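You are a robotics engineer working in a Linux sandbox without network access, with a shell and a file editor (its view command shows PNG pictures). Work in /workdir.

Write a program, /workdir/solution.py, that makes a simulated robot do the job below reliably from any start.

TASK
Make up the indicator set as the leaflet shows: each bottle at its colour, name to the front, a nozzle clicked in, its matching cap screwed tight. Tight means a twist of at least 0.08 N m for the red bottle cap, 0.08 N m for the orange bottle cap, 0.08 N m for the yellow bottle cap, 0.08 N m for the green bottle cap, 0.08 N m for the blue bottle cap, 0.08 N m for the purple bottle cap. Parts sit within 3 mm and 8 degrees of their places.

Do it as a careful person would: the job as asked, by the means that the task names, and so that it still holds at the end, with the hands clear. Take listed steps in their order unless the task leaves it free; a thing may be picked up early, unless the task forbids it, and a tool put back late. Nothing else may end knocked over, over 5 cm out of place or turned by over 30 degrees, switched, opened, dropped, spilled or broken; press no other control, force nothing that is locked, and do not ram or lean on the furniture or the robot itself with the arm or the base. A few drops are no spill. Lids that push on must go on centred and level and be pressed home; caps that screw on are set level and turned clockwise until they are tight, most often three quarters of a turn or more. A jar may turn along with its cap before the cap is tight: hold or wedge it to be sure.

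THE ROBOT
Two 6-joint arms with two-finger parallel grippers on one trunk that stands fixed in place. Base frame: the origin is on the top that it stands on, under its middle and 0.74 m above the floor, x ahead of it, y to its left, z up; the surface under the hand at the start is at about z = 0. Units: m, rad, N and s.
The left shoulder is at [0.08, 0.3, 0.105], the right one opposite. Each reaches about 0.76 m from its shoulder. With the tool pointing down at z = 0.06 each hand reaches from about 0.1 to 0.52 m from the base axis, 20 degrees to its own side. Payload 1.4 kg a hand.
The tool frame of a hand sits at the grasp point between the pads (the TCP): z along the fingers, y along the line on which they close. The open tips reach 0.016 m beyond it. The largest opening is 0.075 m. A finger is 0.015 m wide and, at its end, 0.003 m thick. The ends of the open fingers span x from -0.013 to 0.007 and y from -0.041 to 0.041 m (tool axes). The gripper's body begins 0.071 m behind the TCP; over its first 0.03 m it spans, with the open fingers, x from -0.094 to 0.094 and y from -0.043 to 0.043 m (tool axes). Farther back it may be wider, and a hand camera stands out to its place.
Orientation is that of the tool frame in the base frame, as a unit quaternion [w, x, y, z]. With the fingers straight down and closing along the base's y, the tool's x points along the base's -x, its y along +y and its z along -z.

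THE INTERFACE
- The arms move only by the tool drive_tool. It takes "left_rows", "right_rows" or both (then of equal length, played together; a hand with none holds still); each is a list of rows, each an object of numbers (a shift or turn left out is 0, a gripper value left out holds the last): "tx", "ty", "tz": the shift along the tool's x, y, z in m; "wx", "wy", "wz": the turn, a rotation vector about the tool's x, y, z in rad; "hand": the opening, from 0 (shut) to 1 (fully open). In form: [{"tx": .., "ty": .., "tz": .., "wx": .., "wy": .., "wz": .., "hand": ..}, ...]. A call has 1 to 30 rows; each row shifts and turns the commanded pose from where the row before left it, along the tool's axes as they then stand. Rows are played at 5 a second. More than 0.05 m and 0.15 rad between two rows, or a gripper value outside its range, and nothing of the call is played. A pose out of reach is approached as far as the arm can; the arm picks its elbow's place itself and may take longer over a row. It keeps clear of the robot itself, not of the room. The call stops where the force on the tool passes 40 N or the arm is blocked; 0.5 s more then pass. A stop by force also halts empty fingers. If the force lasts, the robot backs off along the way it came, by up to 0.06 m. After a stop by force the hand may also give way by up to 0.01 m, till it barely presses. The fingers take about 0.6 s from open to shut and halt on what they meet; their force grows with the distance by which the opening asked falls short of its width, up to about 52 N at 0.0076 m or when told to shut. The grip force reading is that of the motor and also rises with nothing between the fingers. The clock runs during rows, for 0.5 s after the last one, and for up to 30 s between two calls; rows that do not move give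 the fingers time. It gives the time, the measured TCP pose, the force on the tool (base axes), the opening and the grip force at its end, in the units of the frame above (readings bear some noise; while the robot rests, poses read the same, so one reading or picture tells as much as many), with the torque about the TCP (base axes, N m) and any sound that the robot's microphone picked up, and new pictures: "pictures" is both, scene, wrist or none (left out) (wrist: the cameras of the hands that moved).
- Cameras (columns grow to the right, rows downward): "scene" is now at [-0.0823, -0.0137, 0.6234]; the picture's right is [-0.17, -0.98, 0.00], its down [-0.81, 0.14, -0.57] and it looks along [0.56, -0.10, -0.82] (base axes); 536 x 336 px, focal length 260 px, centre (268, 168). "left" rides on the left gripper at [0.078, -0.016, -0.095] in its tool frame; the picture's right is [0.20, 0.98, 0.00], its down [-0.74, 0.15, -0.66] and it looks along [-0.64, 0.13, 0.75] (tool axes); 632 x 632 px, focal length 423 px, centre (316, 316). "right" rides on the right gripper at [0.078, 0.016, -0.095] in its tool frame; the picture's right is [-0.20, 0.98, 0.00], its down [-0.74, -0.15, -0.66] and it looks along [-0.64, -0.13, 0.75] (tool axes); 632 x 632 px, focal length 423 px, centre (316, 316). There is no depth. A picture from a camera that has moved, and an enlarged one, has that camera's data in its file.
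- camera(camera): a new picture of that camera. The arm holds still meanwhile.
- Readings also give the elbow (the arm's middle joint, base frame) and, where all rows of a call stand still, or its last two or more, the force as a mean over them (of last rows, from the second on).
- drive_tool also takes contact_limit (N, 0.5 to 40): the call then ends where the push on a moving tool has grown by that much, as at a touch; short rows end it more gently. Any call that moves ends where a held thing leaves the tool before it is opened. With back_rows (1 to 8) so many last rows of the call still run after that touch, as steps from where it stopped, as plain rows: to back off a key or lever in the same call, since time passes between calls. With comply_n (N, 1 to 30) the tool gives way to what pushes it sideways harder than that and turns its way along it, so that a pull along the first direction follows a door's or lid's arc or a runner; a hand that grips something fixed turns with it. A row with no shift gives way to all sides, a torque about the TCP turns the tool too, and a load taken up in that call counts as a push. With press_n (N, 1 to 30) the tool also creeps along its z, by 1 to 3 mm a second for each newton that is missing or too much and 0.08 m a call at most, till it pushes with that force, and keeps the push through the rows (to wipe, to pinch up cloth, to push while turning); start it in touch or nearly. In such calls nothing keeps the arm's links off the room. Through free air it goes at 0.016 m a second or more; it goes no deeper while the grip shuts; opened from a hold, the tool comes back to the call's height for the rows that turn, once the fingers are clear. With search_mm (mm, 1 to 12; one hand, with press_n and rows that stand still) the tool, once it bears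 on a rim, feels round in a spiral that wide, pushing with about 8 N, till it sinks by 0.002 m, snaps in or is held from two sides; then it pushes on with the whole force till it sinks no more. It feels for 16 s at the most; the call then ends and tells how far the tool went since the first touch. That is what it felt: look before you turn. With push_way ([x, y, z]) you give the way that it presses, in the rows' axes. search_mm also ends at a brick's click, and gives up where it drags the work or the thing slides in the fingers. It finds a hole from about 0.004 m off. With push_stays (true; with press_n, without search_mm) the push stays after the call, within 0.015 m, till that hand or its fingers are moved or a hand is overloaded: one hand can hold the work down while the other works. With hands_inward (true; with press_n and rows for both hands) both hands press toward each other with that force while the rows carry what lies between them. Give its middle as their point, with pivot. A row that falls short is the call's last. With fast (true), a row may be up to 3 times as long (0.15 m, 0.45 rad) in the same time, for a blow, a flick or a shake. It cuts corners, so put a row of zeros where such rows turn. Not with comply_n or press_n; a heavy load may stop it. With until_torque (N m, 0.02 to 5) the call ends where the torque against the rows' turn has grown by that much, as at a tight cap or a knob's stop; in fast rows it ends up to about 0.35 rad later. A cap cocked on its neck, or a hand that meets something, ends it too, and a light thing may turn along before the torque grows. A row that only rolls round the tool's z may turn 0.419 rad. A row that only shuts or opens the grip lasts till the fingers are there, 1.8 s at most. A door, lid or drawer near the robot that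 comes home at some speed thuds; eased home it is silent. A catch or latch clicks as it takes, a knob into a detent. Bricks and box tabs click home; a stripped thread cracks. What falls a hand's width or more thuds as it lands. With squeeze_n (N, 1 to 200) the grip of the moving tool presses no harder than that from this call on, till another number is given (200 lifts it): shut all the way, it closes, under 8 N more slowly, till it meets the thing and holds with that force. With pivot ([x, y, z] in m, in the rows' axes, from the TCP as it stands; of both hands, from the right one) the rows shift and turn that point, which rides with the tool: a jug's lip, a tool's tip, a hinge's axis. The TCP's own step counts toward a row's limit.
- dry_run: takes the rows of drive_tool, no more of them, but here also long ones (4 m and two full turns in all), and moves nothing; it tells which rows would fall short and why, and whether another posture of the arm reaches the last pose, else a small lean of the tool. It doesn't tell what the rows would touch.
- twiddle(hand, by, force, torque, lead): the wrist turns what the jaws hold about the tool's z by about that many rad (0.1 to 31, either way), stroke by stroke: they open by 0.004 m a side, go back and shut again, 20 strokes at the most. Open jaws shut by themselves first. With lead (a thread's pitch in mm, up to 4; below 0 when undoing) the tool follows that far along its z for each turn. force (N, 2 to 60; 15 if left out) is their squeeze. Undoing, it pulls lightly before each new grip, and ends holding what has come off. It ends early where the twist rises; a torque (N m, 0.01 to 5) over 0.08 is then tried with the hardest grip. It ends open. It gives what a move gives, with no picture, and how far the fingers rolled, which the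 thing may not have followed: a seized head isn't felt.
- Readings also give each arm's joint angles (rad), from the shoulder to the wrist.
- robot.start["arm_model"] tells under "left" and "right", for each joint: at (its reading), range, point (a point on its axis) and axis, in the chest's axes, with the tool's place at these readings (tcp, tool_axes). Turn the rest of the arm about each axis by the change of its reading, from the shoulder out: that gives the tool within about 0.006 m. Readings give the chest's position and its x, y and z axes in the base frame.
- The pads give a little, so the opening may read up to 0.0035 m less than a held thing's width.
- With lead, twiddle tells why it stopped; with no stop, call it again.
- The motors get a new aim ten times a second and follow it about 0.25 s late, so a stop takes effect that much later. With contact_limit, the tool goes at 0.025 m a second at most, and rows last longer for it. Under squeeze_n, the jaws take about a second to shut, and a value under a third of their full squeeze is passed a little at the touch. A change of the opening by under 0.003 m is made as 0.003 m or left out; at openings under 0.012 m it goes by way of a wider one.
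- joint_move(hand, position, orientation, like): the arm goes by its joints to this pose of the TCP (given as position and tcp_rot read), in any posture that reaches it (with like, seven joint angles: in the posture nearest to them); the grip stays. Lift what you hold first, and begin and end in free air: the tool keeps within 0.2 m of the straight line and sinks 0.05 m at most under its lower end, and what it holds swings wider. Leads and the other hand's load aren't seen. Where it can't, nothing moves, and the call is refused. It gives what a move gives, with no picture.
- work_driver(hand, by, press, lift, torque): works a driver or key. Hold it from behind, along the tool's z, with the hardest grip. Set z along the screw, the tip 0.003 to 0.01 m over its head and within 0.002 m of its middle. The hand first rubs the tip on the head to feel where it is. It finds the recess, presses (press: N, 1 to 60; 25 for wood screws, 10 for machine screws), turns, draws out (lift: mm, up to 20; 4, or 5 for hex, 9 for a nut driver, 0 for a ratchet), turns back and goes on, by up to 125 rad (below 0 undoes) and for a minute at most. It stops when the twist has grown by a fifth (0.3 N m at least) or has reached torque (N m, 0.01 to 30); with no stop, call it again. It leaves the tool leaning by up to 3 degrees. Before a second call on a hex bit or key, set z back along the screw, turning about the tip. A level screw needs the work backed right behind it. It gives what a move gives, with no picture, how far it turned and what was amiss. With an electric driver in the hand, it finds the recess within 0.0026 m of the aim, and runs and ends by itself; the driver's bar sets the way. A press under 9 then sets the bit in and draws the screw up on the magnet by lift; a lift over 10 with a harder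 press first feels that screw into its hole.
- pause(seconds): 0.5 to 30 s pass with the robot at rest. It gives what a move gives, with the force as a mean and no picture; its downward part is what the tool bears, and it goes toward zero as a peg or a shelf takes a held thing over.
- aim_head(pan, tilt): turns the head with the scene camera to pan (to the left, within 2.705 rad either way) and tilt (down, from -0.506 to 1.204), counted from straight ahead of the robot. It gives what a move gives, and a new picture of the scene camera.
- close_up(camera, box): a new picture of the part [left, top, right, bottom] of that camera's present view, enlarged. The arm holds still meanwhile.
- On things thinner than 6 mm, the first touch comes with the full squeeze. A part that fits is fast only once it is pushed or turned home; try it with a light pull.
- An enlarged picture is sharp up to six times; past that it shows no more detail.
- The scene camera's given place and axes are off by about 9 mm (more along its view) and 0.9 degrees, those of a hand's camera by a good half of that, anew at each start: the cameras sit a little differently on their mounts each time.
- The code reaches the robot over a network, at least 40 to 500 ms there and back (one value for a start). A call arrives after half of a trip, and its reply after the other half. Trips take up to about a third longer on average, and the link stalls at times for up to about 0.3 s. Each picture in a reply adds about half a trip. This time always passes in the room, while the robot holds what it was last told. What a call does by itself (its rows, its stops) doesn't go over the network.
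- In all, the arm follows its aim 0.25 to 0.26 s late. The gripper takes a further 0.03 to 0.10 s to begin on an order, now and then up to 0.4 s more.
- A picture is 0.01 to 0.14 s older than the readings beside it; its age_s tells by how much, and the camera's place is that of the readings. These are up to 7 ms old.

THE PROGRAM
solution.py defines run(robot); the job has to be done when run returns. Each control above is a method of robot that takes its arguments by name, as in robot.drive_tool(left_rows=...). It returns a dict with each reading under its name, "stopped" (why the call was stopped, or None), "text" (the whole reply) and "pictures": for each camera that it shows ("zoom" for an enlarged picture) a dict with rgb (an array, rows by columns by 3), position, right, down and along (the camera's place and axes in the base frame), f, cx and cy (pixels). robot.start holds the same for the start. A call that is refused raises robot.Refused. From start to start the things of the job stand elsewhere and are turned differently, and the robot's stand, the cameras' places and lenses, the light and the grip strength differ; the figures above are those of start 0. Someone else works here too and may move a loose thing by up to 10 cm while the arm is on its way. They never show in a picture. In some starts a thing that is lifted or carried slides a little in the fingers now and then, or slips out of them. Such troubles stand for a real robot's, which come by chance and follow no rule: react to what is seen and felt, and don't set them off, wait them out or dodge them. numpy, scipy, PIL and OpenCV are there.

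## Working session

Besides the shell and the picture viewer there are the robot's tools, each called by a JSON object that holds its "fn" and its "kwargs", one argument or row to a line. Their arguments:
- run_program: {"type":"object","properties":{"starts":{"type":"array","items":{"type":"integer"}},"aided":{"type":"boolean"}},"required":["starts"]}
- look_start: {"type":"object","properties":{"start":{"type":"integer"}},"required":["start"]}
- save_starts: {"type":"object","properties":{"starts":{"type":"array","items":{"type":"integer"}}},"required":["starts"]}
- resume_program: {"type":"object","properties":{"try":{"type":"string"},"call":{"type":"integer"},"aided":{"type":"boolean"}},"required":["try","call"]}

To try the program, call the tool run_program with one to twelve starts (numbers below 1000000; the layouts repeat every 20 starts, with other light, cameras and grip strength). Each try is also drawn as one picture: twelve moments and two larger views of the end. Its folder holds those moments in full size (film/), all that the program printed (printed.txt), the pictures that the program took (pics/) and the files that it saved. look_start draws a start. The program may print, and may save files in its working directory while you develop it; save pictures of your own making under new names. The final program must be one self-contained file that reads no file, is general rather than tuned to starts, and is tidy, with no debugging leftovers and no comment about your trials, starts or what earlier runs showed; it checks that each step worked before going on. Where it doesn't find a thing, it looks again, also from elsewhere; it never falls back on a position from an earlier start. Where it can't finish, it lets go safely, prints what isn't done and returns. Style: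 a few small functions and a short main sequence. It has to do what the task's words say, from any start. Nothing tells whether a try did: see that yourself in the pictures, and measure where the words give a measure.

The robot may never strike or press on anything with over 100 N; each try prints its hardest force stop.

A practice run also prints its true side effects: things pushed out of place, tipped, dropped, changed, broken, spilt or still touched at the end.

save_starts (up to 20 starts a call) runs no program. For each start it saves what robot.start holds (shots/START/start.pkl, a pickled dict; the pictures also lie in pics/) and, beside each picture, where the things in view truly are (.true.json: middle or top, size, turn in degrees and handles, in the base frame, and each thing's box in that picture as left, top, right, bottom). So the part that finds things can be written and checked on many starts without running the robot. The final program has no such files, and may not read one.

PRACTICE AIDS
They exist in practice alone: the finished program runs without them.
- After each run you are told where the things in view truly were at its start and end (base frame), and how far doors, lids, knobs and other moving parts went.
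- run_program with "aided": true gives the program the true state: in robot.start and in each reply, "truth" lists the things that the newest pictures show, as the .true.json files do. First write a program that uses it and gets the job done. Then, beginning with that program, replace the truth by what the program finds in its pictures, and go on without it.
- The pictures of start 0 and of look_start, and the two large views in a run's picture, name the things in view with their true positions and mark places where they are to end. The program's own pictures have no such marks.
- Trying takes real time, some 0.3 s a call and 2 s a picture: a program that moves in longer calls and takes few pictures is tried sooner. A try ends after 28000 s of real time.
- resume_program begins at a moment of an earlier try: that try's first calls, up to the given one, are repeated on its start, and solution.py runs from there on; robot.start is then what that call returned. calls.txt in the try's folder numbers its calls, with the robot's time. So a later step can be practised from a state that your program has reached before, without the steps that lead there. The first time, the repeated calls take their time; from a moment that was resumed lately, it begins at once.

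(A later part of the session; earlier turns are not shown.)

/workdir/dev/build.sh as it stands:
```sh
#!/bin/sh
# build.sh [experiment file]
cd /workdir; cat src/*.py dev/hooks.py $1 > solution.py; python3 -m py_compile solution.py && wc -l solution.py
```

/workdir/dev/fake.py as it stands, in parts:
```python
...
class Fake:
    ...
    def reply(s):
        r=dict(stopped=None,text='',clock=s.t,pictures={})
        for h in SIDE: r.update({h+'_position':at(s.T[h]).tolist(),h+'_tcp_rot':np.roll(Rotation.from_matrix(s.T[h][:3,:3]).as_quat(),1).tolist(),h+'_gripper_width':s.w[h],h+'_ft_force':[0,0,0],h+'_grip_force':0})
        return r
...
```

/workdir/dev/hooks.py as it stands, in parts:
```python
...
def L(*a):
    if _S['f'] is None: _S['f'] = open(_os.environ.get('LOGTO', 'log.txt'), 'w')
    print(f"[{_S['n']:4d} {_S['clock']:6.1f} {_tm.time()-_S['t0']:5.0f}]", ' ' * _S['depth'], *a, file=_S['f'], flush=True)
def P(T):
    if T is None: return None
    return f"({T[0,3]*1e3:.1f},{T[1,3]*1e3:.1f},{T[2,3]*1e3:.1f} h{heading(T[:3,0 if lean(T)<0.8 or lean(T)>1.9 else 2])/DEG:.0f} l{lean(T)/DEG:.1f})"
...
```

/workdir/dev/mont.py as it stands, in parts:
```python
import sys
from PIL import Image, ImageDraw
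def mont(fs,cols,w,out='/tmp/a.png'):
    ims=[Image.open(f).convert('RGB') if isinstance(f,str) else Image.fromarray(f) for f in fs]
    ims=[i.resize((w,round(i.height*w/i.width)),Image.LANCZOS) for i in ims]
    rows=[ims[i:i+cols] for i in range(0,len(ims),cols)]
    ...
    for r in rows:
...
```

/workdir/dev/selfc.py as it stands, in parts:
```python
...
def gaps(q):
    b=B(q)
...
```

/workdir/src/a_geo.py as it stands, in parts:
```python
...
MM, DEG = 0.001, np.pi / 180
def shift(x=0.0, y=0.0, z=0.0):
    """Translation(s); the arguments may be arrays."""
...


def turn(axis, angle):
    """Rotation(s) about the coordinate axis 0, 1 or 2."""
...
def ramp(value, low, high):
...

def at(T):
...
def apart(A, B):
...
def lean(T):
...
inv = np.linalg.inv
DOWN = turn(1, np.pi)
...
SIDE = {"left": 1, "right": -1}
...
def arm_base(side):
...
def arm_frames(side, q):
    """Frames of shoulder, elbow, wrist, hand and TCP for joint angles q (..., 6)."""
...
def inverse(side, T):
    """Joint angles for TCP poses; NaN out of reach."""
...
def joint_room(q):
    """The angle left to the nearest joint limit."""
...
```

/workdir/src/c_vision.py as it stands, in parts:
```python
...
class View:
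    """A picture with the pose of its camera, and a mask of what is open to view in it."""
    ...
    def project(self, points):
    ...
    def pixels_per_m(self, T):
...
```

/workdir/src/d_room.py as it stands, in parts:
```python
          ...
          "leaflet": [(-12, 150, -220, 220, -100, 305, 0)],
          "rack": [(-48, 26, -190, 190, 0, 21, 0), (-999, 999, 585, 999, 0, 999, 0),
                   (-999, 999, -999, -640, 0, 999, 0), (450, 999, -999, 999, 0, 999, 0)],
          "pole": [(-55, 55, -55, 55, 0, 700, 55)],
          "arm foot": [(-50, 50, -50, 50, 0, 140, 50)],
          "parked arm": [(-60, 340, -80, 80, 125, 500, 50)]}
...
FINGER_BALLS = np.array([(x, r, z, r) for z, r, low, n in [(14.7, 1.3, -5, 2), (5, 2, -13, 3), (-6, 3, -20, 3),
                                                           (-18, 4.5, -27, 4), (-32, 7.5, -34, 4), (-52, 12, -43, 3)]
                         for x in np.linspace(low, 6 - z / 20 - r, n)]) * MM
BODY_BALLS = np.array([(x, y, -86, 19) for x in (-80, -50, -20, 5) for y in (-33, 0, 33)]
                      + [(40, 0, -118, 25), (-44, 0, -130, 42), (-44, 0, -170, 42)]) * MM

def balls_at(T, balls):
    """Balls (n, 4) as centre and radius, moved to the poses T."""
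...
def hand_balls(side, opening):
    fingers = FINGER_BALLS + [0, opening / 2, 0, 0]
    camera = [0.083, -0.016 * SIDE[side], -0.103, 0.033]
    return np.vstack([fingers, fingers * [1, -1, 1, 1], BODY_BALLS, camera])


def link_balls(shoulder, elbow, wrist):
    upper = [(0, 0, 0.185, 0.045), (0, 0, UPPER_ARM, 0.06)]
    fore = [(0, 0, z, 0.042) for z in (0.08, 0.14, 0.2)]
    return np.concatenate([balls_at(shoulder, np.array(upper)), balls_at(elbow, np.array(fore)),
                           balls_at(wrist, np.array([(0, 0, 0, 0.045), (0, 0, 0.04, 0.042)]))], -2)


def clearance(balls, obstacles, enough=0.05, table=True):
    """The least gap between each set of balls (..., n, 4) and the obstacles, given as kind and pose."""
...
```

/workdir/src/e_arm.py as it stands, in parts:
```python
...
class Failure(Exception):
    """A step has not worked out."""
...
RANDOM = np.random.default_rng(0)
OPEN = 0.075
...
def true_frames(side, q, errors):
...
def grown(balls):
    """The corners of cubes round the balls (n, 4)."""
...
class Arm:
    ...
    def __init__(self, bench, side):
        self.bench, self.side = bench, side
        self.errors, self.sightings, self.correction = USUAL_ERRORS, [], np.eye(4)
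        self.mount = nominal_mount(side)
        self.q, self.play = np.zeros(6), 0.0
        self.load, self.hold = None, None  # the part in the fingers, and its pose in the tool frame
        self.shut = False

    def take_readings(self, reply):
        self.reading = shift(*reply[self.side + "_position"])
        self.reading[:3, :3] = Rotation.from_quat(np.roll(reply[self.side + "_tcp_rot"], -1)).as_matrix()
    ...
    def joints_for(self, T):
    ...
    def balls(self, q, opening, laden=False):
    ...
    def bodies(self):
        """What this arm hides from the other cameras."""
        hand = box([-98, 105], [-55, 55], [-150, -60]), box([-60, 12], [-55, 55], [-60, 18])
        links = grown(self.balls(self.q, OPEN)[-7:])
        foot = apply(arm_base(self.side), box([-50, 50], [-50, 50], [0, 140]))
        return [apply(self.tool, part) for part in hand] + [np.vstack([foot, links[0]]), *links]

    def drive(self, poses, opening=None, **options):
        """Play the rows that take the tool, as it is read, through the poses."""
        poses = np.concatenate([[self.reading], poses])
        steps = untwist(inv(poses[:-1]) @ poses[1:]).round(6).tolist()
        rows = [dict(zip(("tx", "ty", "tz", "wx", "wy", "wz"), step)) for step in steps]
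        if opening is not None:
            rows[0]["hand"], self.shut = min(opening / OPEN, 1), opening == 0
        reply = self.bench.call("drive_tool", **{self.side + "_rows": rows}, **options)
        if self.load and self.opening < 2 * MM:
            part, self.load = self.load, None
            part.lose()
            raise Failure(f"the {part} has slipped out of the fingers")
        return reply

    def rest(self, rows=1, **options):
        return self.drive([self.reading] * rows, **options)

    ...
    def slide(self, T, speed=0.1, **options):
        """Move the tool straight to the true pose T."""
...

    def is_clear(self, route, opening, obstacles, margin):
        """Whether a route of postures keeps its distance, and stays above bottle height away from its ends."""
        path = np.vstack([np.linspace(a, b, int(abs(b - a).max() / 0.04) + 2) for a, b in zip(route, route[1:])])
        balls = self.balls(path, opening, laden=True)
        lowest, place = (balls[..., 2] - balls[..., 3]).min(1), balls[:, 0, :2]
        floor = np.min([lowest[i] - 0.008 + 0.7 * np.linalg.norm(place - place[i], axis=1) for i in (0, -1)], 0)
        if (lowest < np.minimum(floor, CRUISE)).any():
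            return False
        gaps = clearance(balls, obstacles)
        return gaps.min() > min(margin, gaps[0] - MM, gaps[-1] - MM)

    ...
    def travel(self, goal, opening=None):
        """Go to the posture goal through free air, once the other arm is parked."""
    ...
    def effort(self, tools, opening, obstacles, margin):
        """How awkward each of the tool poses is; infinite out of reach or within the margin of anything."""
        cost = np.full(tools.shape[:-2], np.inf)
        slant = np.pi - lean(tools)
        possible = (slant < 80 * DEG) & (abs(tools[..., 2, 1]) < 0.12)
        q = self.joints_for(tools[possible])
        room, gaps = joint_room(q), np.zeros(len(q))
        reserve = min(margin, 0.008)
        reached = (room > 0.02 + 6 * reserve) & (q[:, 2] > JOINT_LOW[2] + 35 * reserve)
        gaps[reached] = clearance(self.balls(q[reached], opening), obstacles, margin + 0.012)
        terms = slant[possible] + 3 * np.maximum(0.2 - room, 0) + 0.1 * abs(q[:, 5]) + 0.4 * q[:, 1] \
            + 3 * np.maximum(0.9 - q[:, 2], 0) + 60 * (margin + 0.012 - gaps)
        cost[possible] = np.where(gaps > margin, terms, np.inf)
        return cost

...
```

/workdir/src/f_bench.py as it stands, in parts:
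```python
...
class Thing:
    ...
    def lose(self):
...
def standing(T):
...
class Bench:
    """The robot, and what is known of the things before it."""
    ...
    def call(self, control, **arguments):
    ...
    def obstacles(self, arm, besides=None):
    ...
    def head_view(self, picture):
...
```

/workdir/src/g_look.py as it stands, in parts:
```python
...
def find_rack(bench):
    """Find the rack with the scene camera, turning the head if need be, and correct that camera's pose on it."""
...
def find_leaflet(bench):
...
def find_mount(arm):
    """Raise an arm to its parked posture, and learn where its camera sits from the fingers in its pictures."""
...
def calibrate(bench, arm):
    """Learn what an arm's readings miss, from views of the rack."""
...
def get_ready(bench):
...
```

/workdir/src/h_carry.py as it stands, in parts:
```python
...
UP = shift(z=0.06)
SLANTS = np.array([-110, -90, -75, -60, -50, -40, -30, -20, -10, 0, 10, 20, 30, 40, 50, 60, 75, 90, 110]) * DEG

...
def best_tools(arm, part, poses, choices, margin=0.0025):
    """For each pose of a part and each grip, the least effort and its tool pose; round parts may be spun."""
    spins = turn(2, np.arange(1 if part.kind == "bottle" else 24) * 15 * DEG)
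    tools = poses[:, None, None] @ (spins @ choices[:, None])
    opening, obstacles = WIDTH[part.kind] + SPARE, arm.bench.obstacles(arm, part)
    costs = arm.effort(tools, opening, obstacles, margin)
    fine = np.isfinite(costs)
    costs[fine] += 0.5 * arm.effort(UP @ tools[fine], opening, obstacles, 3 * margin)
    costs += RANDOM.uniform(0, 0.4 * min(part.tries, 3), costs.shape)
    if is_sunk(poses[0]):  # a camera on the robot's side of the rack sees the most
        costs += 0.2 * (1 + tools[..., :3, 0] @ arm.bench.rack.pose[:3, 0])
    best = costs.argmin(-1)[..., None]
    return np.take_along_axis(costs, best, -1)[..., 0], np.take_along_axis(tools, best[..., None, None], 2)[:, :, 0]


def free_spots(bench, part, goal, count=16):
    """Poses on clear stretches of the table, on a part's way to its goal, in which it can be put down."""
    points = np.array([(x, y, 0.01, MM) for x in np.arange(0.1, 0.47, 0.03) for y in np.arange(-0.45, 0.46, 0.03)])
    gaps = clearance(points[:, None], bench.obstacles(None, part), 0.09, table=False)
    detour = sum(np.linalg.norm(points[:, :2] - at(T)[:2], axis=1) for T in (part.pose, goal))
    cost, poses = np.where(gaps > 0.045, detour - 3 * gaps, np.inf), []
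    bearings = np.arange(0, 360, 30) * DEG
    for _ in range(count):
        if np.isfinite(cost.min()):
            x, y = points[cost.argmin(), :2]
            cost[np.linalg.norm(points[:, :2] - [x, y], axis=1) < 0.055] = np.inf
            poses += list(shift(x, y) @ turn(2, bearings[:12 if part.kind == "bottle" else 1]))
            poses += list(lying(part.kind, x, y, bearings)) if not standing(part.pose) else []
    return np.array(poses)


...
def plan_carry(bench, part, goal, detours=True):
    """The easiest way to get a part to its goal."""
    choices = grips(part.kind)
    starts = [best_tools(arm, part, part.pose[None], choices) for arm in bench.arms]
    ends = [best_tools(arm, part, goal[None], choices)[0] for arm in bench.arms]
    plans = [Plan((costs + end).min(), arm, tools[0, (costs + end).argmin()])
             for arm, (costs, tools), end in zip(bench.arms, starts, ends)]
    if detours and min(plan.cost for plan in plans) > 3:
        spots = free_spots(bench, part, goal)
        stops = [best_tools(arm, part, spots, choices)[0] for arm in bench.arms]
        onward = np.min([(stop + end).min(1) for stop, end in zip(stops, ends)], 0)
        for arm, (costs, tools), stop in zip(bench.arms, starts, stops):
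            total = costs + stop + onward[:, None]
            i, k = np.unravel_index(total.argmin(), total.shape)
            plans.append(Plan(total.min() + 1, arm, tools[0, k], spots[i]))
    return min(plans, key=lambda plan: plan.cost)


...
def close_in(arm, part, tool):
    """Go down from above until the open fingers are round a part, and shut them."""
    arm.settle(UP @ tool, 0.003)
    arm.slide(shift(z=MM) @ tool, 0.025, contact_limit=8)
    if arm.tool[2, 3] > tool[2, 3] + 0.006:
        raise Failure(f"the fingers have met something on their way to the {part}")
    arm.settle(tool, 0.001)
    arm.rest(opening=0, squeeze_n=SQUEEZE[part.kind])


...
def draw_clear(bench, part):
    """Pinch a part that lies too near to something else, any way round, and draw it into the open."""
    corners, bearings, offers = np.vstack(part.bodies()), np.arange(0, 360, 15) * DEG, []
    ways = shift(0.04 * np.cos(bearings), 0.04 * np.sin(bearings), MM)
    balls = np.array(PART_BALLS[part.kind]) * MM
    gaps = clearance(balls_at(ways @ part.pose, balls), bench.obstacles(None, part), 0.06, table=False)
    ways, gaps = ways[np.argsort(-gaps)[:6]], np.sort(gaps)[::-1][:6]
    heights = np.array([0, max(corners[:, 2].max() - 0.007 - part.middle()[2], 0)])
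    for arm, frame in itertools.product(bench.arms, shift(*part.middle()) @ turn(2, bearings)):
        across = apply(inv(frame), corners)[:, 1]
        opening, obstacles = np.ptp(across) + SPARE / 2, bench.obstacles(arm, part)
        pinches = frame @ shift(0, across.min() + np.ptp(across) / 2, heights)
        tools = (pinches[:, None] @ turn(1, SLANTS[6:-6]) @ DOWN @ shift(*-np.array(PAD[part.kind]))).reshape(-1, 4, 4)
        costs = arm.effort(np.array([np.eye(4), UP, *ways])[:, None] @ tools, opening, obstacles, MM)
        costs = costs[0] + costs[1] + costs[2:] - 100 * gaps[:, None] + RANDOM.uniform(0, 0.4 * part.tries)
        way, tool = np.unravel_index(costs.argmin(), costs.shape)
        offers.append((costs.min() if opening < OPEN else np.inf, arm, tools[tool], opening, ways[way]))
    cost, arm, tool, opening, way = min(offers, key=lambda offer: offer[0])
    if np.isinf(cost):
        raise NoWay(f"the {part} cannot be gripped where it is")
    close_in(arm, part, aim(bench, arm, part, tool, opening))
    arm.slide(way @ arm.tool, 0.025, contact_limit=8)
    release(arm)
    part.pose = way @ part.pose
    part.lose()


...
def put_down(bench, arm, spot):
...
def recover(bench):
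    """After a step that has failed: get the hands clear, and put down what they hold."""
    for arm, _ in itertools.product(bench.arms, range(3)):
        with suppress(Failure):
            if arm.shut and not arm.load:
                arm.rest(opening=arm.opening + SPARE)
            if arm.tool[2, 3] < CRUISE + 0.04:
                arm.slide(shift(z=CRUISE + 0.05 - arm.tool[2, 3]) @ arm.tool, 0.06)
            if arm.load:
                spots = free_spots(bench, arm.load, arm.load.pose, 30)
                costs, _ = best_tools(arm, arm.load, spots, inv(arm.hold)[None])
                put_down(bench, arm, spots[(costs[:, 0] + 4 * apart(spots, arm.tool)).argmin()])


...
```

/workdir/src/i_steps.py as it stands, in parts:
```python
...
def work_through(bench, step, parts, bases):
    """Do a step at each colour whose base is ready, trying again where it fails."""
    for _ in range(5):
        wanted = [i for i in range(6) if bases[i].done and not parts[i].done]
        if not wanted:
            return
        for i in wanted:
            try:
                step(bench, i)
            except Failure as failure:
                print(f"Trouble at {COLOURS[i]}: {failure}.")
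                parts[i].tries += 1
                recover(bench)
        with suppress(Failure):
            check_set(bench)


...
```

```bash
cd /workdir && cat > dev/selfc3.py <<'E'
__name__='x'
exec(open('/workdir/dev/selfc.py').read())
from scipy.optimize import minimize
gb=gaps(bad); print('pole gaps of bad',np.sort(gb[:,0]*1e3).round()[:70])
bad=bad[gb[:,0]>0.0]
q=np.vstack([ok,bad]); y=np.r_[np.zeros(len(ok)),np.ones(len(bad))]
sh,el,wr,hand,tool=arm_frames('right',q)
hb=hand_balls('right',0.04); H=balls_at(tool,hb); R=hb[:,3]
grp=np.r_[np.zeros(2*len(FINGER_BALLS)),np.ones(len(BODY_BALLS)),2].astype(int)
base=H[...,:3]-at(arm_base('right'))
up=np.einsum('nij,nkj->nki',inv(sh)[:,:3,:3],H[...,:3])+at(inv(sh))[:,None]
def G(p):
    p=p*MM; r=R+np.array([0,p[0],p[1]])[grp]
    plate=np.linalg.norm(np.maximum(abs(base-[p[2],0,0])-p[3:6],0),axis=-1)
    cyl=np.hypot(np.maximum(np.linalg.norm(base[...,:2],axis=-1)-p[6],0),np.maximum(base[...,2]-p[7],0))
    ua=np.hypot(np.hypot(up[...,0],np.maximum(abs(up[...,1])-abs(p[9]),0)),np.maximum(-up[...,2],0))-p[8]
    s=np.hypot(np.hypot(up[...,0],np.maximum(abs(up[...,1])-abs(p[11]),0)),up[...,2])-p[10]
    return np.stack([(g-r).min(1) for g in (plate,cyl,ua,s)],1)-0.015
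def loss(p):
    g=G(p).min(1)/0.004
    return np.logaddexp(0,np.where(y>0,g,-g)).sum()
best=None
for k in range(3):
    p0=np.array([0,-10,0,40,90,20,45,80,30,5,40,20.])+np.random.normal(0,4,12)
    r=minimize(loss,p0,method='Powell',options=dict(maxfev=2500)); g=G(r.x)
    print(r.fun,r.x.round(),'missed',(g.min(1)[y>0]>0).sum(),'false',(g.min(1)[y==0]<0).sum(),np.bincount(g[y>0].argmin(1)), np.sort(g.min(1)[y>0]*1e3).round()[-12:])
E
time python3 dev/selfc3.py
```

```text
pole gaps of bad [-45. -45. -45. -45. -45. -45. -45. -45. -45. -45. -45. -45. -44. -43. -42. -42. -42. -42. -34. -33. -33. -33. -33. -33. -33. -33. -33. -33. -33. -33. -33. -28. -26. -25. -25. -24. -24. -22. -19.
 -19. -19. -19. -19. -17.  -9.  -7.  20.  20.  21.  24.  25.  27.  29.  30.  32.  39.  40.  40.  42.  45.  46.  47.  52.  53.  54.  55.  59.  60.  64.  64.]
153.12906173210678 [-12. -17. -12.  38.  96.  42.  47.  82.  17.   8.  35.   0.] missed 34 false 23 [32  4 28 85] [ 4.  4.  4.  4.  5.  5.  6.  7.  7. 11. 13. 18.]
154.5741788143148 [-12. -17. -16.  42.  96.  42.  31.  80.  17.   8.  35.  -0.] missed 36 false 22 [32  0 28 89] [ 4.  4.  4.  4.  5.  6.  7.  7.  8. 11. 13. 18.]
172.65400790960462 [-11. -28. -13.  40.  96.  42.  47.  82.  34.   2.  25.  20.] missed 44 false 31 [ 31   3 101  14] [ 6.  7.  7.  7.  8.  9. 11. 12. 13. 13. 13. 18.]
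real	0m34.640s
user	0m34.726s
sys	0m0.068s
```

```bash
cd /workdir && cat > dev/exp12.py <<'E'

def experiment(robot):
    bench = Bench(robot)
    find_rack(bench); find_leaflet(bench)
    for arm in bench.arms: find_mount(arm)
    arm = bench.arms[1]
    calibrate(bench, arm)
    q = np.array([1.328, 0.489, 2.251, 1.29, 1.223, -0.845])
    T = true_frames('right', q, arm.errors)[-1]
    arm.travel(arm.joints_for(shift(z=0.1) @ T), 0.014)
    for k in range(3):
        arm.slide(shift(z=0.02) @ T, 0.05)
        if k == 0:
            r = bench.call('close_up', camera='scene', box=[170, 150, 400, 336]); v = bench.head_view(r['pictures']['zoom'])
            _pk.dump((v.rgb, v.pose, v.f, v.centre, arm.balls(arm.q, 0.014)), open('z.pkl', 'wb'))
        r = arm.slide(shift(z=-0.04) @ T, 0.01, contact_limit=4)
        b = arm.balls(arm.q, 0.014); i = (b[:, 2] - b[:, 3]).argmin()
        L('low', P(arm.tool), b[i], b[i, 2] - b[i, 3], r['text'][-200:])
        arm.slide(shift(z=0.05) @ T, 0.05)
        T = T @ turn(1, -10 * DEG) if lean(T @ turn(1, -10 * DEG)) > lean(T) else T @ turn(1, 10 * DEG)
        T = shift(0, 0, -0.02) @ T
        break
    arm.slide(shift(z=0.1) @ arm.tool, 0.05)
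E
sh dev/build.sh dev/exp12.py
```

```text
1687 solution.py
```

{"fn": "run_program", "kwargs": {
  "starts": [25],
  "aided": true
}}

```text
start 25: the program ran to its end; ended at 55 s after 27 calls; force stops 0; side effects: none; picture: runs/020_start25/film.png
truly, at the start (base frame, m): red dropper bottle middle [0.453, 0.331, 0.038], turned -72.0 degrees; orange dropper bottle middle [0.194, 0.173, 0.038], turned -63.0 degrees; yellow dropper bottle middle [0.303, 0.449, 0.038], turned -76.0 degrees; green dropper bottle middle [0.216, 0.347, 0.038], turned -49.0 degrees; blue dropper bottle middle [0.376, 0.157, 0.038], turned -85.0 degrees; purple dropper bottle middle [0.418, 0.236, 0.038], turned -66.0 degrees; dropper nozzle middle [0.415, 0.096, 0.024], turned -89.0 degrees; red bottle cap middle [0.27, -0.391, 0.02], turned -61.0 degrees; dropper nozzle middle [0.416, 0.051, 0.024], turned -89.0 degrees; orange bottle cap middle [0.496, -0.278, 0.013], turned -120.0 degrees; yellow bottle cap middle [0.205, -0.29, 0.02], turned -110.0 degrees; green bottle cap middle [0.4, -0.37, 0.02], turned -82.0 degrees; dropper nozzle middle [0.418, -0.084, 0.024], turned -89.0 degrees; blue bottle cap middle [0.252, -0.332, 0.02], turned -69.0 degrees; dropper nozzle middle [0.41, -0.168, 0.007], turned -123.0 degrees; purple bottle cap middle [0.353, -0.251, 0.013], turned 97.0 degrees
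truly, at the end (base frame, m): red dropper bottle middle [0.453, 0.331, 0.038], turned -72.0 degrees; orange dropper bottle middle [0.194, 0.173, 0.038], turned -63.0 degrees; yellow dropper bottle middle [0.303, 0.449, 0.038], turned -76.0 degrees; green dropper bottle middle [0.216, 0.347, 0.038], turned -49.0 degrees; blue dropper bottle middle [0.376, 0.157, 0.038], turned -85.0 degrees; purple dropper bottle middle [0.418, 0.236, 0.038], turned -66.0 degrees; dropper nozzle middle [0.415, 0.096, 0.024], turned -89.0 degrees; red bottle cap middle [0.27, -0.391, 0.02], turned -61.0 degrees; dropper nozzle middle [0.416, 0.051, 0.024], turned -89.0 degrees; orange bottle cap middle [0.496, -0.278, 0.013], turned -120.0 degrees; dropper nozzle middle [0.417, 0.006, 0.024], turned -89.0 degrees; yellow bottle cap middle [0.205, -0.29, 0.02], turned -110.0 degrees; dropper nozzle middle [0.417, -0.039, 0.024], turned -89.0 degrees; green bottle cap middle [0.4, -0.37, 0.02], turned -82.0 degrees; dropper nozzle middle [0.418, -0.084, 0.024], turned -89.0 degrees; blue bottle cap middle [0.252, -0.332, 0.02], turned -69.0 degrees
                 ~~~~~~~~~~~~~~~~^^^
  File "solution.py", line 662, in reading_for
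    raise NoWay(f"the {self.side} arm cannot reach that far")
<run_path>.NoWay: the right arm cannot reach that far

calls 27 clock 55.1 real 78 cpu 7
```

```bash
cd /workdir && tail -22 runs/020_start25/log.txt | cut -c1-420 | grep -v -E "^ |Trace"; python3 - <<'E'
exec(open('/workdir/dev/lib.py').read())
rgb,pose,f,c,balls=pickle.load(open('runs/020_start25/z.pkl','rb'))
v=View(dict(rgb=rgb,f=f,cx=c[0]+.5,cy=c[1]+.5),pose)
im=(255*(rgb/255.)**0.6).astype('u1').copy(); im2=im.copy()
for b in balls:
    u=v.project(b[:3]); r=b[3]*v.pixels_per_m(shift(*b[:3])); cv2.circle(im2,tuple(u.astype(int)),int(r),(0,255,255),1)
mont([im,im2],2,640)
E
```

```text
[  21   40.3    60]  travel right 1 [ 50.  14.  86.  78.  -2. -14.] [0.6 -1.3 0.4 | -0.0 0.2 0.1] cpu 0.0
[  22   41.3    63]  calib right 7 jump [0.2 0.2 -0.2 | -0.0 -0.1 -0.1] resid [0.1 0.2 -0.2 | -0.0 -0.1 -0.1] sd [0.51 0.56 0.42 0.26 0.26 0.1 ]
[  23   44.5    67]  travel right 1 [ 76.  13. 121.  97.  70. -48.] [-12.0 -18.5 -56.5 | 42.2 6.6 -41.1] cpu 0.0
[  26   53.3    76]  call drive_tool right {'contact_limit': 4} tool (265.2,-147.3,102.7 h-28 l101.2) w13.9 F [-0.5, -0.1, 0.2] g 0.1 stop: stopped in row 22 (right hand): the force on the tool changed by as much as {'the right forearm leant on something, up to 22 N': ''}
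[  26   53.3    76]  low (265.2,-147.3,102.7 h-28 l101.2) [ 0.1862 -0.0806  0.0371  0.019 ] 0.01805545974175474  1.0]]
head pan, tilt: [0.044, 0.974]
stopped in row 22 (right hand): the force on the tool changed by as much as was asked; the commanded pose now lies on the row's line, as far along as the tool got
<run_path>.NoWay: the right arm cannot reach that far

[  27   55.1    78]  END
```

View /tmp/a.png

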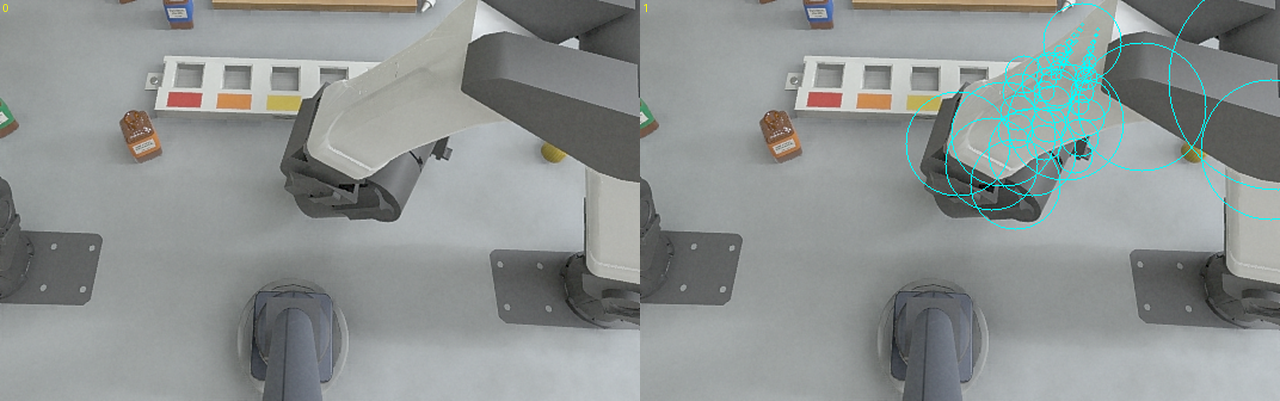

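```bash
cd /workdir && cat > dev/exp12.py <<'E'

def experiment(robot):
    bench = Bench(robot)
    get_ready(bench)
    rng = np.random.default_rng(2); out = []
    for arm in bench.arms[::-1]:
      done = 0
      for _ in range(20000):
        if done >= 11: break
        T = shift(rng.uniform(0.1, 0.5), rng.uniform(-0.55, 0.55), 0.1) @ turn(2, rng.uniform(-np.pi, np.pi)) @ turn(1, rng.choice([-1, 1]) * rng.uniform(45, 85) * DEG) @ DOWN
        q = arm.joints_for(T)
        if joint_room(q) < 0.05: continue
        b = arm.balls(q, 0.014); T = shift(z=-(b[:, 2] - b[:, 3]).min()) @ T
        qs = arm.joints_for(shift(z=np.array([-0.01, 0.03, 0.07])) @ T)
        if joint_room(qs).min() < 0.05 or clearance(arm.balls(qs, 0.014), bench.obstacles(arm), 0.1, False).min() < 0.03: continue
        if (T[2, 0] < 0) and done % 4: continue
        try:
            arm.travel(qs[2], 0.014)
            arm.slide(shift(z=0.045) @ T, 0.05)
            r = arm.slide(shift(z=-0.012) @ T, 0.012, contact_limit=3)
            b = arm.balls(arm.q, 0.014); i = (b[:, 2] - b[:, 3]).argmin()
            L('low', arm.side, P(arm.tool), (arm.q / DEG).round(), i, '%.1f' % ((b[i, 2] - b[i, 3]) * 1e3), 'leant' in r['text'], 'stop' if r['stopped'] else '')
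            out.append((arm.side, true_frames(arm.side, arm.joints, arm.errors), 'leant' in r['text'], bool(r['stopped'])))
            arm.slide(shift(z=0.07) @ T, 0.05); done += 1
        except Failure as e: L('x', e)
    _pk.dump(out, open('low.pkl', 'wb'))
E
sh dev/build.sh dev/exp12.py
```

```text
1690 solution.py
```

{"fn": "run_program", "kwargs": {
  "starts": [25],
  "aided": true
}}

```text
start 25: the program ran to its end; ended at 420 s after 161 calls; force stops 1, the hardest at 40 N; side effects: none; picture: runs/021_start25/film.png
truly, at the start (base frame, m): red dropper bottle middle [0.453, 0.331, 0.038], turned -72.0 degrees; orange dropper bottle middle [0.194, 0.173, 0.038], turned -63.0 degrees; yellow dropper bottle middle [0.303, 0.449, 0.038], turned -76.0 degrees; green dropper bottle middle [0.216, 0.347, 0.038], turned -49.0 degrees; blue dropper bottle middle [0.376, 0.157, 0.038], turned -85.0 degrees; purple dropper bottle middle [0.418, 0.236, 0.038], turned -66.0 degrees; dropper nozzle middle [0.415, 0.096, 0.024], turned -89.0 degrees; red bottle cap middle [0.27, -0.391, 0.02], turned -61.0 degrees; dropper nozzle middle [0.416, 0.051, 0.024], turned -89.0 degrees; orange bottle cap middle [0.496, -0.278, 0.013], turned -120.0 degrees; yellow bottle cap middle [0.205, -0.29, 0.02], turned -110.0 degrees; green bottle cap middle [0.4, -0.37, 0.02], turned -82.0 degrees; dropper nozzle middle [0.418, -0.084, 0.024], turned -89.0 degrees; blue bottle cap middle [0.252, -0.332, 0.02], turned -69.0 degrees; dropper nozzle middle [0.41, -0.168, 0.007], turned -123.0 degrees; purple bottle cap middle [0.353, -0.251, 0.013], turned 97.0 degrees
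truly, at the end (base frame, m): red dropper bottle middle [0.456, 0.331, 0.038], turned -77.0 degrees; orange dropper bottle middle [0.194, 0.173, 0.038], turned -63.0 degrees; yellow dropper bottle middle [0.303, 0.449, 0.038], turned -76.0 degrees; green dropper bottle middle [0.216, 0.347, 0.038], turned -49.0 degrees; blue dropper bottle middle [0.376, 0.157, 0.038], turned -85.0 degrees; purple dropper bottle middle [0.418, 0.236, 0.038], turned -66.0 degrees; dropper nozzle middle [0.415, 0.096, 0.024], turned -89.0 degrees; red bottle cap middle [0.27, -0.391, 0.02], turned -61.0 degrees; dropper nozzle middle [0.416, 0.051, 0.024], turned -89.0 degrees; orange bottle cap middle [0.496, -0.278, 0.013], turned -120.0 degrees; dropper nozzle middle [0.417, 0.006, 0.024], turned -89.0 degrees; yellow bottle cap middle [0.205, -0.29, 0.02], turned -110.0 degrees; dropper nozzle middle [0.417, -0.039, 0.024], turned -89.0 degrees; green bottle cap middle [0.4, -0.37, 0.02], turned -82.0 degrees; dropper nozzle middle [0.418, -0.084, 0.024], turned -89.0 degrees; blue bottle cap middle [0.252, -0.332, 0.02], turned -69.0 degrees
calls 161 clock 419.6 real 481 cpu 34
```

```bash
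cd /workdir && grep -E " low | x |END|Error" runs/021_start25/log.txt | cut -c20-200
```

```text
  low right (161.7,-120.9,71.4 h25 l106.1) [103. -42. 164.  22.  69.  50.] 53 -12.9 False 
  low right (381.4,-542.7,32.6 h14 l134.4) [-58.  21. 123.  15. -44. 113.] 38 16.5 False stop
  low right (370.6,-461.7,44.1 h31 l127.6) [-54.  19. 128.  24. -54.  95.] 38 14.1 False stop
  low right (241.9,-481.2,36.6 h27 l132.5) [-79.  16. 131.  48. -47.  63.] 40 16.7 False stop
  low right (163.8,-530.7,29.4 h155 l124.4) [-89. -20. 155.  11. -50. -53.] 53 -13.7 False 
  low right (388.1,-469.0,69.1 h29 l111.3) [-54.  20. 135.  -3. -68. 112.] 38 6.2 False stop
  low right (243.5,-517.5,61.3 h-4 l117.4) [-85.   1. 156.   1. -62. 108.] 38 10.4 False stop
  low right (483.8,-401.9,53.2 h69 l121.8) [-35.  54.  70.  74. -58.  62.] 38 11.4 False stop
  low right (130.7,8.0,32.3 h-79 l124.8) [ 65. -12. 153. -12. -30. -27.] 53 -10.1 False 
  low right (466.5,-434.6,36.8 h48 l131.4) [-39.  36.  99.  39. -50.  90.] 38 14.5 False stop
  low right (385.7,-436.0,44.4 h47 l127.4) [-49.  28. 114.  43. -54.  77.] 38 14.1 False stop
  low left (121.1,-139.7,94.1 h-111 l95.7) [-67.  14. 140. -57.  44.   3.] 53 -11.1 False stop
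  low left (190.5,453.2,52.6 h2 l123.5) [ 95.  -6. 158.  36.  54. -84.] 38 14.3 False stop
  x the left arm was stopped on its way: stopped in row 6 (left hand): the force on the tool passed its limit at 40 N (the readings are from after the stop); the commanded pose is n
  low left (214.8,495.8,73.8 h7 l109.4) [  88.   -0.  162.   -0.   67. -113.] 38 8.0 False stop
  low left (183.3,443.3,66.1 h-1 l115.1) [100.   5. 154.  49.  60. -63.] 38 10.9 False stop
  x the left arm was stopped on its way: stopped in row 10 (left hand): the arm was blocked; the commanded pose is now the measured one
  low left (156.3,-26.9,37.8 h111 l121.9) [-74. -11. 155. -22.  -6.  -4.] 53 -11.4 False 
  low left (208.7,472.5,47.7 h8 l126.3) [  86.  -13.  163.   17.   51. -109.] 38 15.1 False stop
  low left (442.5,517.7,62.9 h97 l117.2) [  6.  34. 107.  18. -63. 106.] 38 9.7 True 
  low left (491.6,522.0,47.1 h91 l123.7) [  6.  46.  83.  40. -58. 100.] 38 9.3 False stop
  low left (466.6,283.4,47.0 h105 l127.9) [11. 32. 88. 57. 50. 84.] 53 12.1 False stop
  low left (387.5,522.9,66.7 h109 l114.5) [  7.  42.  93.  60. -67.  70.] 38 9.9 True 
  low left (395.6,524.6,29.4 h120 l134.5) [ 11.  49.  75.  72. -45.  64.] 38 13.6 False stop
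  END
```

```bash
cd /workdir && python3 - <<'E'
p='src/d_room.py'; s=open(p).read()
s=s.replace("""                      + [(40, 0, -118, 25),""","""                      + [(-86, y, -62, 13) for y in (-32, -11, 11, 32)] + [(-62, y, -60, 13) for y in (-32, 32)]
                      + [(40, 0, -118, 25),""")
s=s.replace("camera = [0.083, -0.016 * SIDE[side], -0.103, 0.033]","camera = [0.08, -0.016 * SIDE[side], -0.1, 0.028]")
open(p,'w').write(s)
E
grep -B3 -A1 " x the" runs/021_start25/log.txt | cut -c1-330; python3 - <<'E'
exec(open('/workdir/dev/lib.py').read())
s=pickle.load(open('runs/021_start25/snap_get_ready.pkl','rb'))
st,rs=pickle.load(open('runs/021_start25/replies.pkl','rb'))
obs=[(t['kind'],t['pose']) for t in s['things'] if t['pose'] is not None]
print([ (t['colour'],t['kind']) for t in s['things'] if t['pose'] is None])
for n,c,a,r in rs:
    if r['stopped'] and ('40 N' in r['stopped'] or 'blocked' in r['stopped']):
        T=shift(*r['left_position']); T[:3,:3]=Rotation.from_quat(np.roll(r['left_tcp_rot'],-1)).as_matrix(); q=inverse('left',T)
        *l,_,tool=true_frames('left',q,s['arms'][0]['errors']); b=np.vstack([balls_at(tool,hand_balls('left',0.014)),link_balls(*l)])
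        print(n,(q/DEG).round(),at(tool),r['left_ft_force'],[(k,round(clearance(b[None],[(k,p)],0.06,False)[0]*1e3)) for k,p in obs if clearance(b[None],[(k,p)],0.06,False)[0]<0.05],(b[:,1]+b[:,3]).max())
E
```

```text
[ 111  276.4   322]  call drive_tool left {'contact_limit': 3} tool (190.5,453.2,52.6 h2 l123.5) w14.4 F [-0.7, 0.2, 0.3] g 0.4 stop: stopped in row 15 (left hand): the force on the tool changed by as much as  {}
[ 111  276.4   322]  low left (190.5,453.2,52.6 h2 l123.5) [ 95.  -6. 158.  36.  54. -84.] 38 14.3 False stop
[ 113  282.4   330]  call drive_tool left {} tool (260.3,438.5,137.2 h-25 l131.7) w14.4 F [0.4, -0.8, -0.9] g 0.1 stop: stopped in row 6 (left hand): the force on the tool passed its limit at 40  {'stops so far': '1, the hardest at 40 N'}
[ 113  282.4   330]  x the left arm was stopped on its way: stopped in row 6 (left hand): the force on the tool passed its limit at 40 N (the readings are from after the stop); the commanded pose is now the measured one
[ 114  286.2   334]  travel left 1 [  89.  -17.  154.   25.   67. -112.] [-1.2 -0.0 -0.6 | 0.3 0.4 -0.1] cpu 0.0
--
[ 121  304.0   352]  call drive_tool left {'contact_limit': 3} tool (183.3,443.3,66.1 h-1 l115.1) w14.4 F [0.5, -0.5, -1.0] g 0.1 stop: stopped in row 17 (left hand): the force on the tool changed by as much as  {'stops so far': '1, the hardest at 40 N'}
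[ 121  304.0   352]  low left (183.3,443.3,66.1 h-1 l115.1) [100.   5. 154.  49.  60. -63.] 38 10.9 False stop
[ 123  309.8   358]  call drive_tool left {} tool (216.0,424.7,103.7 h-69 l142.3) w14.4 F [-0.7, -0.2, -0.2] g 0.1 stop: stopped in row 10 (left hand): the arm was blocked; the commanded pose is n {'the left forearm leant on something, up to 16 N': '', 'stops so far': '2, the hardest at 40 N'}
[ 123  309.8   358]  x the left arm was stopped on its way: stopped in row 10 (left hand): the arm was blocked; the commanded pose is now the measured one
[ 126  317.9   367]  travel left 3 [-73. -22. 141.   3.  -5.  -4.] [-0.4 -0.3 1.5 | -0.0 -0.1 -0.2] cpu 0.2
[('red', 'bottle')]
113 [ 68.  -8. 130.  63.  46. -86.] [0.2606 0.438  0.1372] [0.4, -0.8, -0.9] [('rack', 19)] 0.5528983832169788
123 [ 71.  -9. 131.  63.  35. -46.] [0.2163 0.4243 0.1037] [-0.7, -0.2, -0.2] [('rack', 19)] 0.5529345257624344
```

```bash
cd /workdir && cp -r src /tmp/src_old3 && python3 - <<'E'
def sub(p,a,b):
    s=open(p).read(); assert s.count(a)==1,(p,a,s.count(a)); open(p,'w').write(s.replace(a,b))
p='src/d_room.py'
sub(p,"(-999, 999, 585, 999, 0, 999, 0)","(-999, 999, 575, 999, 0, 999, 0)")
sub(p,'''"arm foot": [(-50, 50, -50, 50, 0, 140, 50)],''','''"arm foot": [(-68, 68, -68, 68, 0, 150, 68), (-70, 44, -114, 114, 0, 58, 18)],''')
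sub(p,'''    return np.concatenate([balls_at(shoulder, np.array(upper)), balls_at(elbow, np.array(fore)),
                           balls_at(wrist, np.array([(0, 0, 0, 0.045), (0, 0, 0.04, 0.042)]))], -2)
''','''    joints = [(0, 0, 0, 0.045), (-0.033, 0, 0.065, 0.04), (0.02, 0, 0.065, 0.04)]
    return np.concatenate([balls_at(frame, np.array(balls))
                           for frame, balls in ((shoulder, upper), (elbow, fore), (wrist, joints))], -2)
''')
p='src/e_arm.py'
sub(p,'''        self.shut = False

''','''        self.shut = False
        self.shunned = []  # postures in which a step has failed

''')
sub(p,"links = grown(self.balls(self.q, OPEN)[-7:])","links = grown(link_balls(*true_frames(self.side, self.q, self.errors)[:3]))")
sub(p,'''        if opening is not None:
''','''        if opening is not None and not self.load:
''')
sub(p,'''            raise Failure(f"the {part} has slipped out of the fingers")
        return reply
''','''            raise Failure(f"the {part} has slipped out of the fingers")
        if "robot's body" in reply["text"] and "until_torque" not in options:
            raise Failure(f"the {self.side} arm has come too near to the robot's body")
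        return reply
''')
sub(p,'''    def is_clear(self, route''','''    def gaps(self, q, opening, obstacles, enough=0.05, laden=False):
        """For each posture, the least gap to the obstacles, and between the hand and its own upper arm."""
        shoulder, *_, tool = arm_frames(self.side, q)
        hand = balls_at(inv(shoulder) @ tool, hand_balls(self.side, opening))
        own = np.linalg.norm(np.minimum(hand[..., :3], [1, 1, 0]), axis=-1) - hand[..., 3] - 0.035
        return np.minimum(clearance(self.balls(q, opening, laden), obstacles, enough), own.min(-1))

    def is_clear(self, route''')
sub(p,"gaps = clearance(balls, obstacles)\n","gaps = self.gaps(path, opening, obstacles, laden=True)\n")
sub(p,"possible = (slant < 80 * DEG)","possible = (slant < 63 * DEG)")
sub(p,'''        gaps[reached] = clearance(self.balls(q[reached], opening), obstacles, margin + 0.012)
        terms = slant[possible] + 3 * np.maximum(0.2 - room, 0) + 0.1 * abs(q[:, 5]) + 0.4 * q[:, 1] \\
            + 3 * np.maximum(0.9 - q[:, 2], 0) + 60 * (margin + 0.012 - gaps)
''','''        gaps[reached] = self.gaps(q[reached], opening, obstacles, margin + 0.012)
        terms = slant[possible] * (0.7 + slant[possible]) + 3 * np.maximum(0.2 - room, 0) + 0.1 * abs(q[:, 5]) \\
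            + 0.4 * q[:, 1] + 3 * np.maximum(0.9 - q[:, 2], 0) + 60 * (margin + 0.012 - gaps) \\
            + sum(ramp(-np.linalg.norm(q - posture, axis=1), -0.6, -0.3) for posture in self.shunned)
''')
p='src/h_carry.py'
sub(p,"SLANTS = np.array([-110, -90, -75, -60, -50, -40, -30, -20, -10, 0, 10, 20, 30, 40, 50, 60, 75, 90, 110]) * DEG",
"SLANTS = np.unique(np.outer([-1, 1], [0, 10, 20, 30, 40, 50, 55, 60, 75, 90, 110])) * DEG")
sub(p,"SLANTS[6:-6]","SLANTS[7:-7]")
sub(p,'''    costs += RANDOM.uniform(0, 0.4 * min(part.tries, 3), costs.shape)
''','')
sub(p," + RANDOM.uniform(0, 0.4 * part.tries)","")
sub(p,'''    arm.slide(shift(z=MM) @ tool, 0.025, contact_limit=8)
    if arm.tool[2, 3] > tool[2, 3] + 0.006:
''','''    if arm.slide(tool, 0.025, contact_limit=8)["stopped"] and arm.tool[2, 3] > tool[2, 3] + 0.005:
''')
sub(p,'''def free_spots(bench, part, goal, count=16):''','''def free_spots(bench, part, goal, laid, count=16):''')
sub(p,'''in which it can be put down."""''','''in which it can be stood or laid."""''')
sub(p,"if not standing(part.pose) else []","if laid else []")
sub(p,"spots = free_spots(bench, part, goal)","spots = free_spots(bench, part, goal, not standing(part.pose))")
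sub(p,'''    for arm, _ in itertools.product(bench.arms, range(3)):
        with suppress(Failure):
            if arm.shut''','''    for arm, attempt in itertools.product(bench.arms, range(4)):
        with suppress(Failure):
            if arm.shut''')
sub(p,'''                spots = free_spots(bench, arm.load, arm.load.pose, 30)
                costs, _ = best_tools(arm, arm.load, spots, inv(arm.hold)[None])
                put_down(bench, arm, spots[(costs[:, 0] + 4 * apart(spots, arm.tool)).argmin()])
''','''                part, tilt = arm.load, (0, 0, 0.3, -0.3)[attempt]
                spots = shift(z=abs(tilt) * 0.02) @ free_spots(bench, part, part.pose, True, 30) @ turn(1, tilt)
                costs, _ = best_tools(arm, part, spots, inv(arm.hold)[None])
                put_down(bench, arm, spots[(costs[:, 0] + 4 * apart(spots, arm.tool) + 2 * lean(spots)).argmin()])
                part.lose()
''')
p='src/i_steps.py'
sub(p,'''                parts[i].tries += 1
''','''                parts[i].tries += 1
                for arm in bench.arms:
                    arm.shunned += [arm.q] * bool(arm.tool[2, 3] < 0.17)
''')
E
cat dev/fake.py
```

```text
"""Kinematic stand-in with oracle perception, to exercise planning on the saved layouts."""
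import sys,os,glob,pickle,json,time
os.environ['LOGTO']='/tmp/fake.txt'; os.chdir('/tmp')
for _f in sorted(glob.glob('/workdir/src/*.py'))+['/workdir/dev/hooks.py']: exec(compile(open(_f).read(),_f,'exec'))
LAY=pickle.load(open('/workdir/dev/layouts.pkl','rb'))
class Fake:
    class Refused(Exception): pass
    def __init__(s,n):
        s.start=pickle.load(open(f'/workdir/shots/{n}/start.pkl','rb')); s.T={}; s.w={h:0.075 for h in SIDE}; s.t=0; s.width=0.032; s.calls=0; s.pics=0; s.turned=0
        for h in SIDE:
            T=shift(*s.start[h+'_position']); T[:3,:3]=Rotation.from_quat(np.roll(s.start[h+'_tcp_rot'],-1)).as_matrix(); s.T[h]=T
    def reply(s):
        r=dict(stopped=None,text='',clock=s.t,pictures={})
        for h in SIDE: r.update({h+'_position':at(s.T[h]).tolist(),h+'_tcp_rot':np.roll(Rotation.from_matrix(s.T[h][:3,:3]).as_quat(),1).tolist(),h+'_gripper_width':s.w[h],h+'_ft_force':[0,0,0],h+'_grip_force':0})
        return r
    def drive_tool(s,**k):
        s.calls+=1; s.t+=0.8; stop=None
        for h in SIDE:
            rows=k.get(h+'_rows',[]); assert len(rows)<=30
            for r in rows:
                d=np.array([r.get(a,0) for a in ('tx','ty','tz','wx','wy','wz')]); assert np.linalg.norm(d[:3])<=0.05 and np.linalg.norm(d[3:])<=0.15,d
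                if 'until_torque' in k:
                    s.turned+=np.linalg.norm(d[3:])
                    if s.turned>12.6: stop='torque'; break
                s.T[h]=s.T[h]@twist(d); s.t+=0.2; assert joint_room(inverse(h,s.T[h]))>-0.001,('limit',inverse(h,s.T[h]))
                if 'hand' in r: s.w[h]=r['hand']*0.075 if r['hand']>0 else s.width
        return {**s.reply(),'stopped':stop,**({'heard':'snap'} if k.get('press_n',0)>20 else {})}
def setup(n,rng):
    fk=Fake(n); b=Bench(fk); th=LAY[n]
    blk=[t for t in th if t['name']=='nozzle block']; sv=pickle.load(open(f'/workdir/dev/lay_{n}.pkl','rb')); off=shift(*sv['off'])
    b.rack.pose,b.leaflet.pose=(off@t['pose'] for t in sv['things'][:2])
    b.block.pose=shift(*blk[0]['centre'][:2])@turn(2,(blk[0]['yaw']+90)*DEG) if blk else off@sv['things'][2]['pose']
    nz=[]; th=[{**t,'centre':[0.1639,-0.237,0.02]} if n==10 and t['name']=='yellow bottle cap' else t for t in th]
    for t in th:
        x,y,_=t['centre']; c=t['name'].split()[0]
        if 'dropper bottle' in t['name']: p=b.bottles[COLOURS.index(c)]; p.pose=shift(x,y)@turn(2,(t['yaw']+90)*DEG); p.faces[0]=1
        elif 'cap' in t['name']: b.caps[COLOURS.index(c)].pose=lying('cap',x,y,t['yaw']*DEG) if t['tilt']>45 else shift(x,y)
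        elif 'dropper nozzle' in t['name'] and t['tilt']>45: nz.append(lying('nozzle',x,y,t['yaw']*DEG))
    H=b.holes()
    for T in nz: H.pop(0 if T[1,3]>b.block.pose[1,3] else -1)
    for p,T in zip(b.nozzles,sorted(nz+H,key=lambda T:-T[1,3])): p.pose=T
    for p in b.bottles+b.caps:
        while p.pose is None:
            x,y=rng.uniform(0.14,0.45),b.rack.pose[1,3]+rng.uniform(0.3,0.46)*(1 if p.kind=='bottle' else -1)
            if clearance(np.array([[[x,y,0.02,0.001]]]),b.obstacles(None),table=False)[0]>0.035: p.pose=shift(x,y); p.faces[0]=1
    return fk,b
def _look(arm):
    arm.rest(); arm.bench.robot.pics+=1
    if len(arm.sightings)<8: arm.sightings.append(0)
Arm.look=_look; Bench.observe=lambda s,v:s.loose(); measure_hold=lambda arm,v:None; rise_of=lambda *a:0; check_set=lambda b:None
Thing.lose=lambda s:None
OUT=[]
_pick,_rel,_draw,_ls=pick,release,draw_clear,longest_stroke
def pick(b,arm,part,tool): OUT.append(f"{str(part)[0]}{arm.side[0].upper()}{180-lean(tool)/DEG:.0f}"); b.robot.width=WIDTH[part.kind]; _pick(b,arm,part,tool)
def release(arm):
    if arm.load: OUT[-1]+=f">{180-lean(arm.tool)/DEG:.0f}"+('' if is_sunk(arm.load.pose) else '+' if standing(arm.load.pose) else '-')
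    arm.bench.robot.turned=0; _rel(arm)
def draw_clear(b,p): OUT.append('draw'); _draw(b,p)
def longest_stroke(b,c):
    arm,t=_ls(b,c); OUT[-1]+=f"/{arm.side[0].upper()}{len(t)}s{180-lean(t[0])/DEG:.0f}"; return arm,t
def ready(b):
    for arm in b.arms:
        arm.swing(np.minimum(arm.q+[0,-0.1,0,0.1,0,0],JOINT_HIGH-0.05)); arm.swing(PARKED)
    for arm in b.arms[::-1]: calibrate(b,arm)
if __name__=='__main__':
  for n in map(int,sys.argv[1:]):
    fk,b=setup(n,np.random.default_rng(n)); t0=time.time(); OUT.clear()
    L('=== start',n); ready(b); t1=fk.t
    for step,parts,bases in ((rack_bottle,b.bottles,[b.rack]*6),(fit_nozzle,b.nozzles,b.bottles),(screw_cap,b.caps,b.nozzles)):
        OUT.append('|'); work_through(b,step,parts,bases)
    print(n,' '.join(OUT),'t',round(fk.t),'calls',fk.calls,'cpu',round(time.time()-t0),'UNDONE' if not all(p.done for p in b.parts) else '',flush=True)
```

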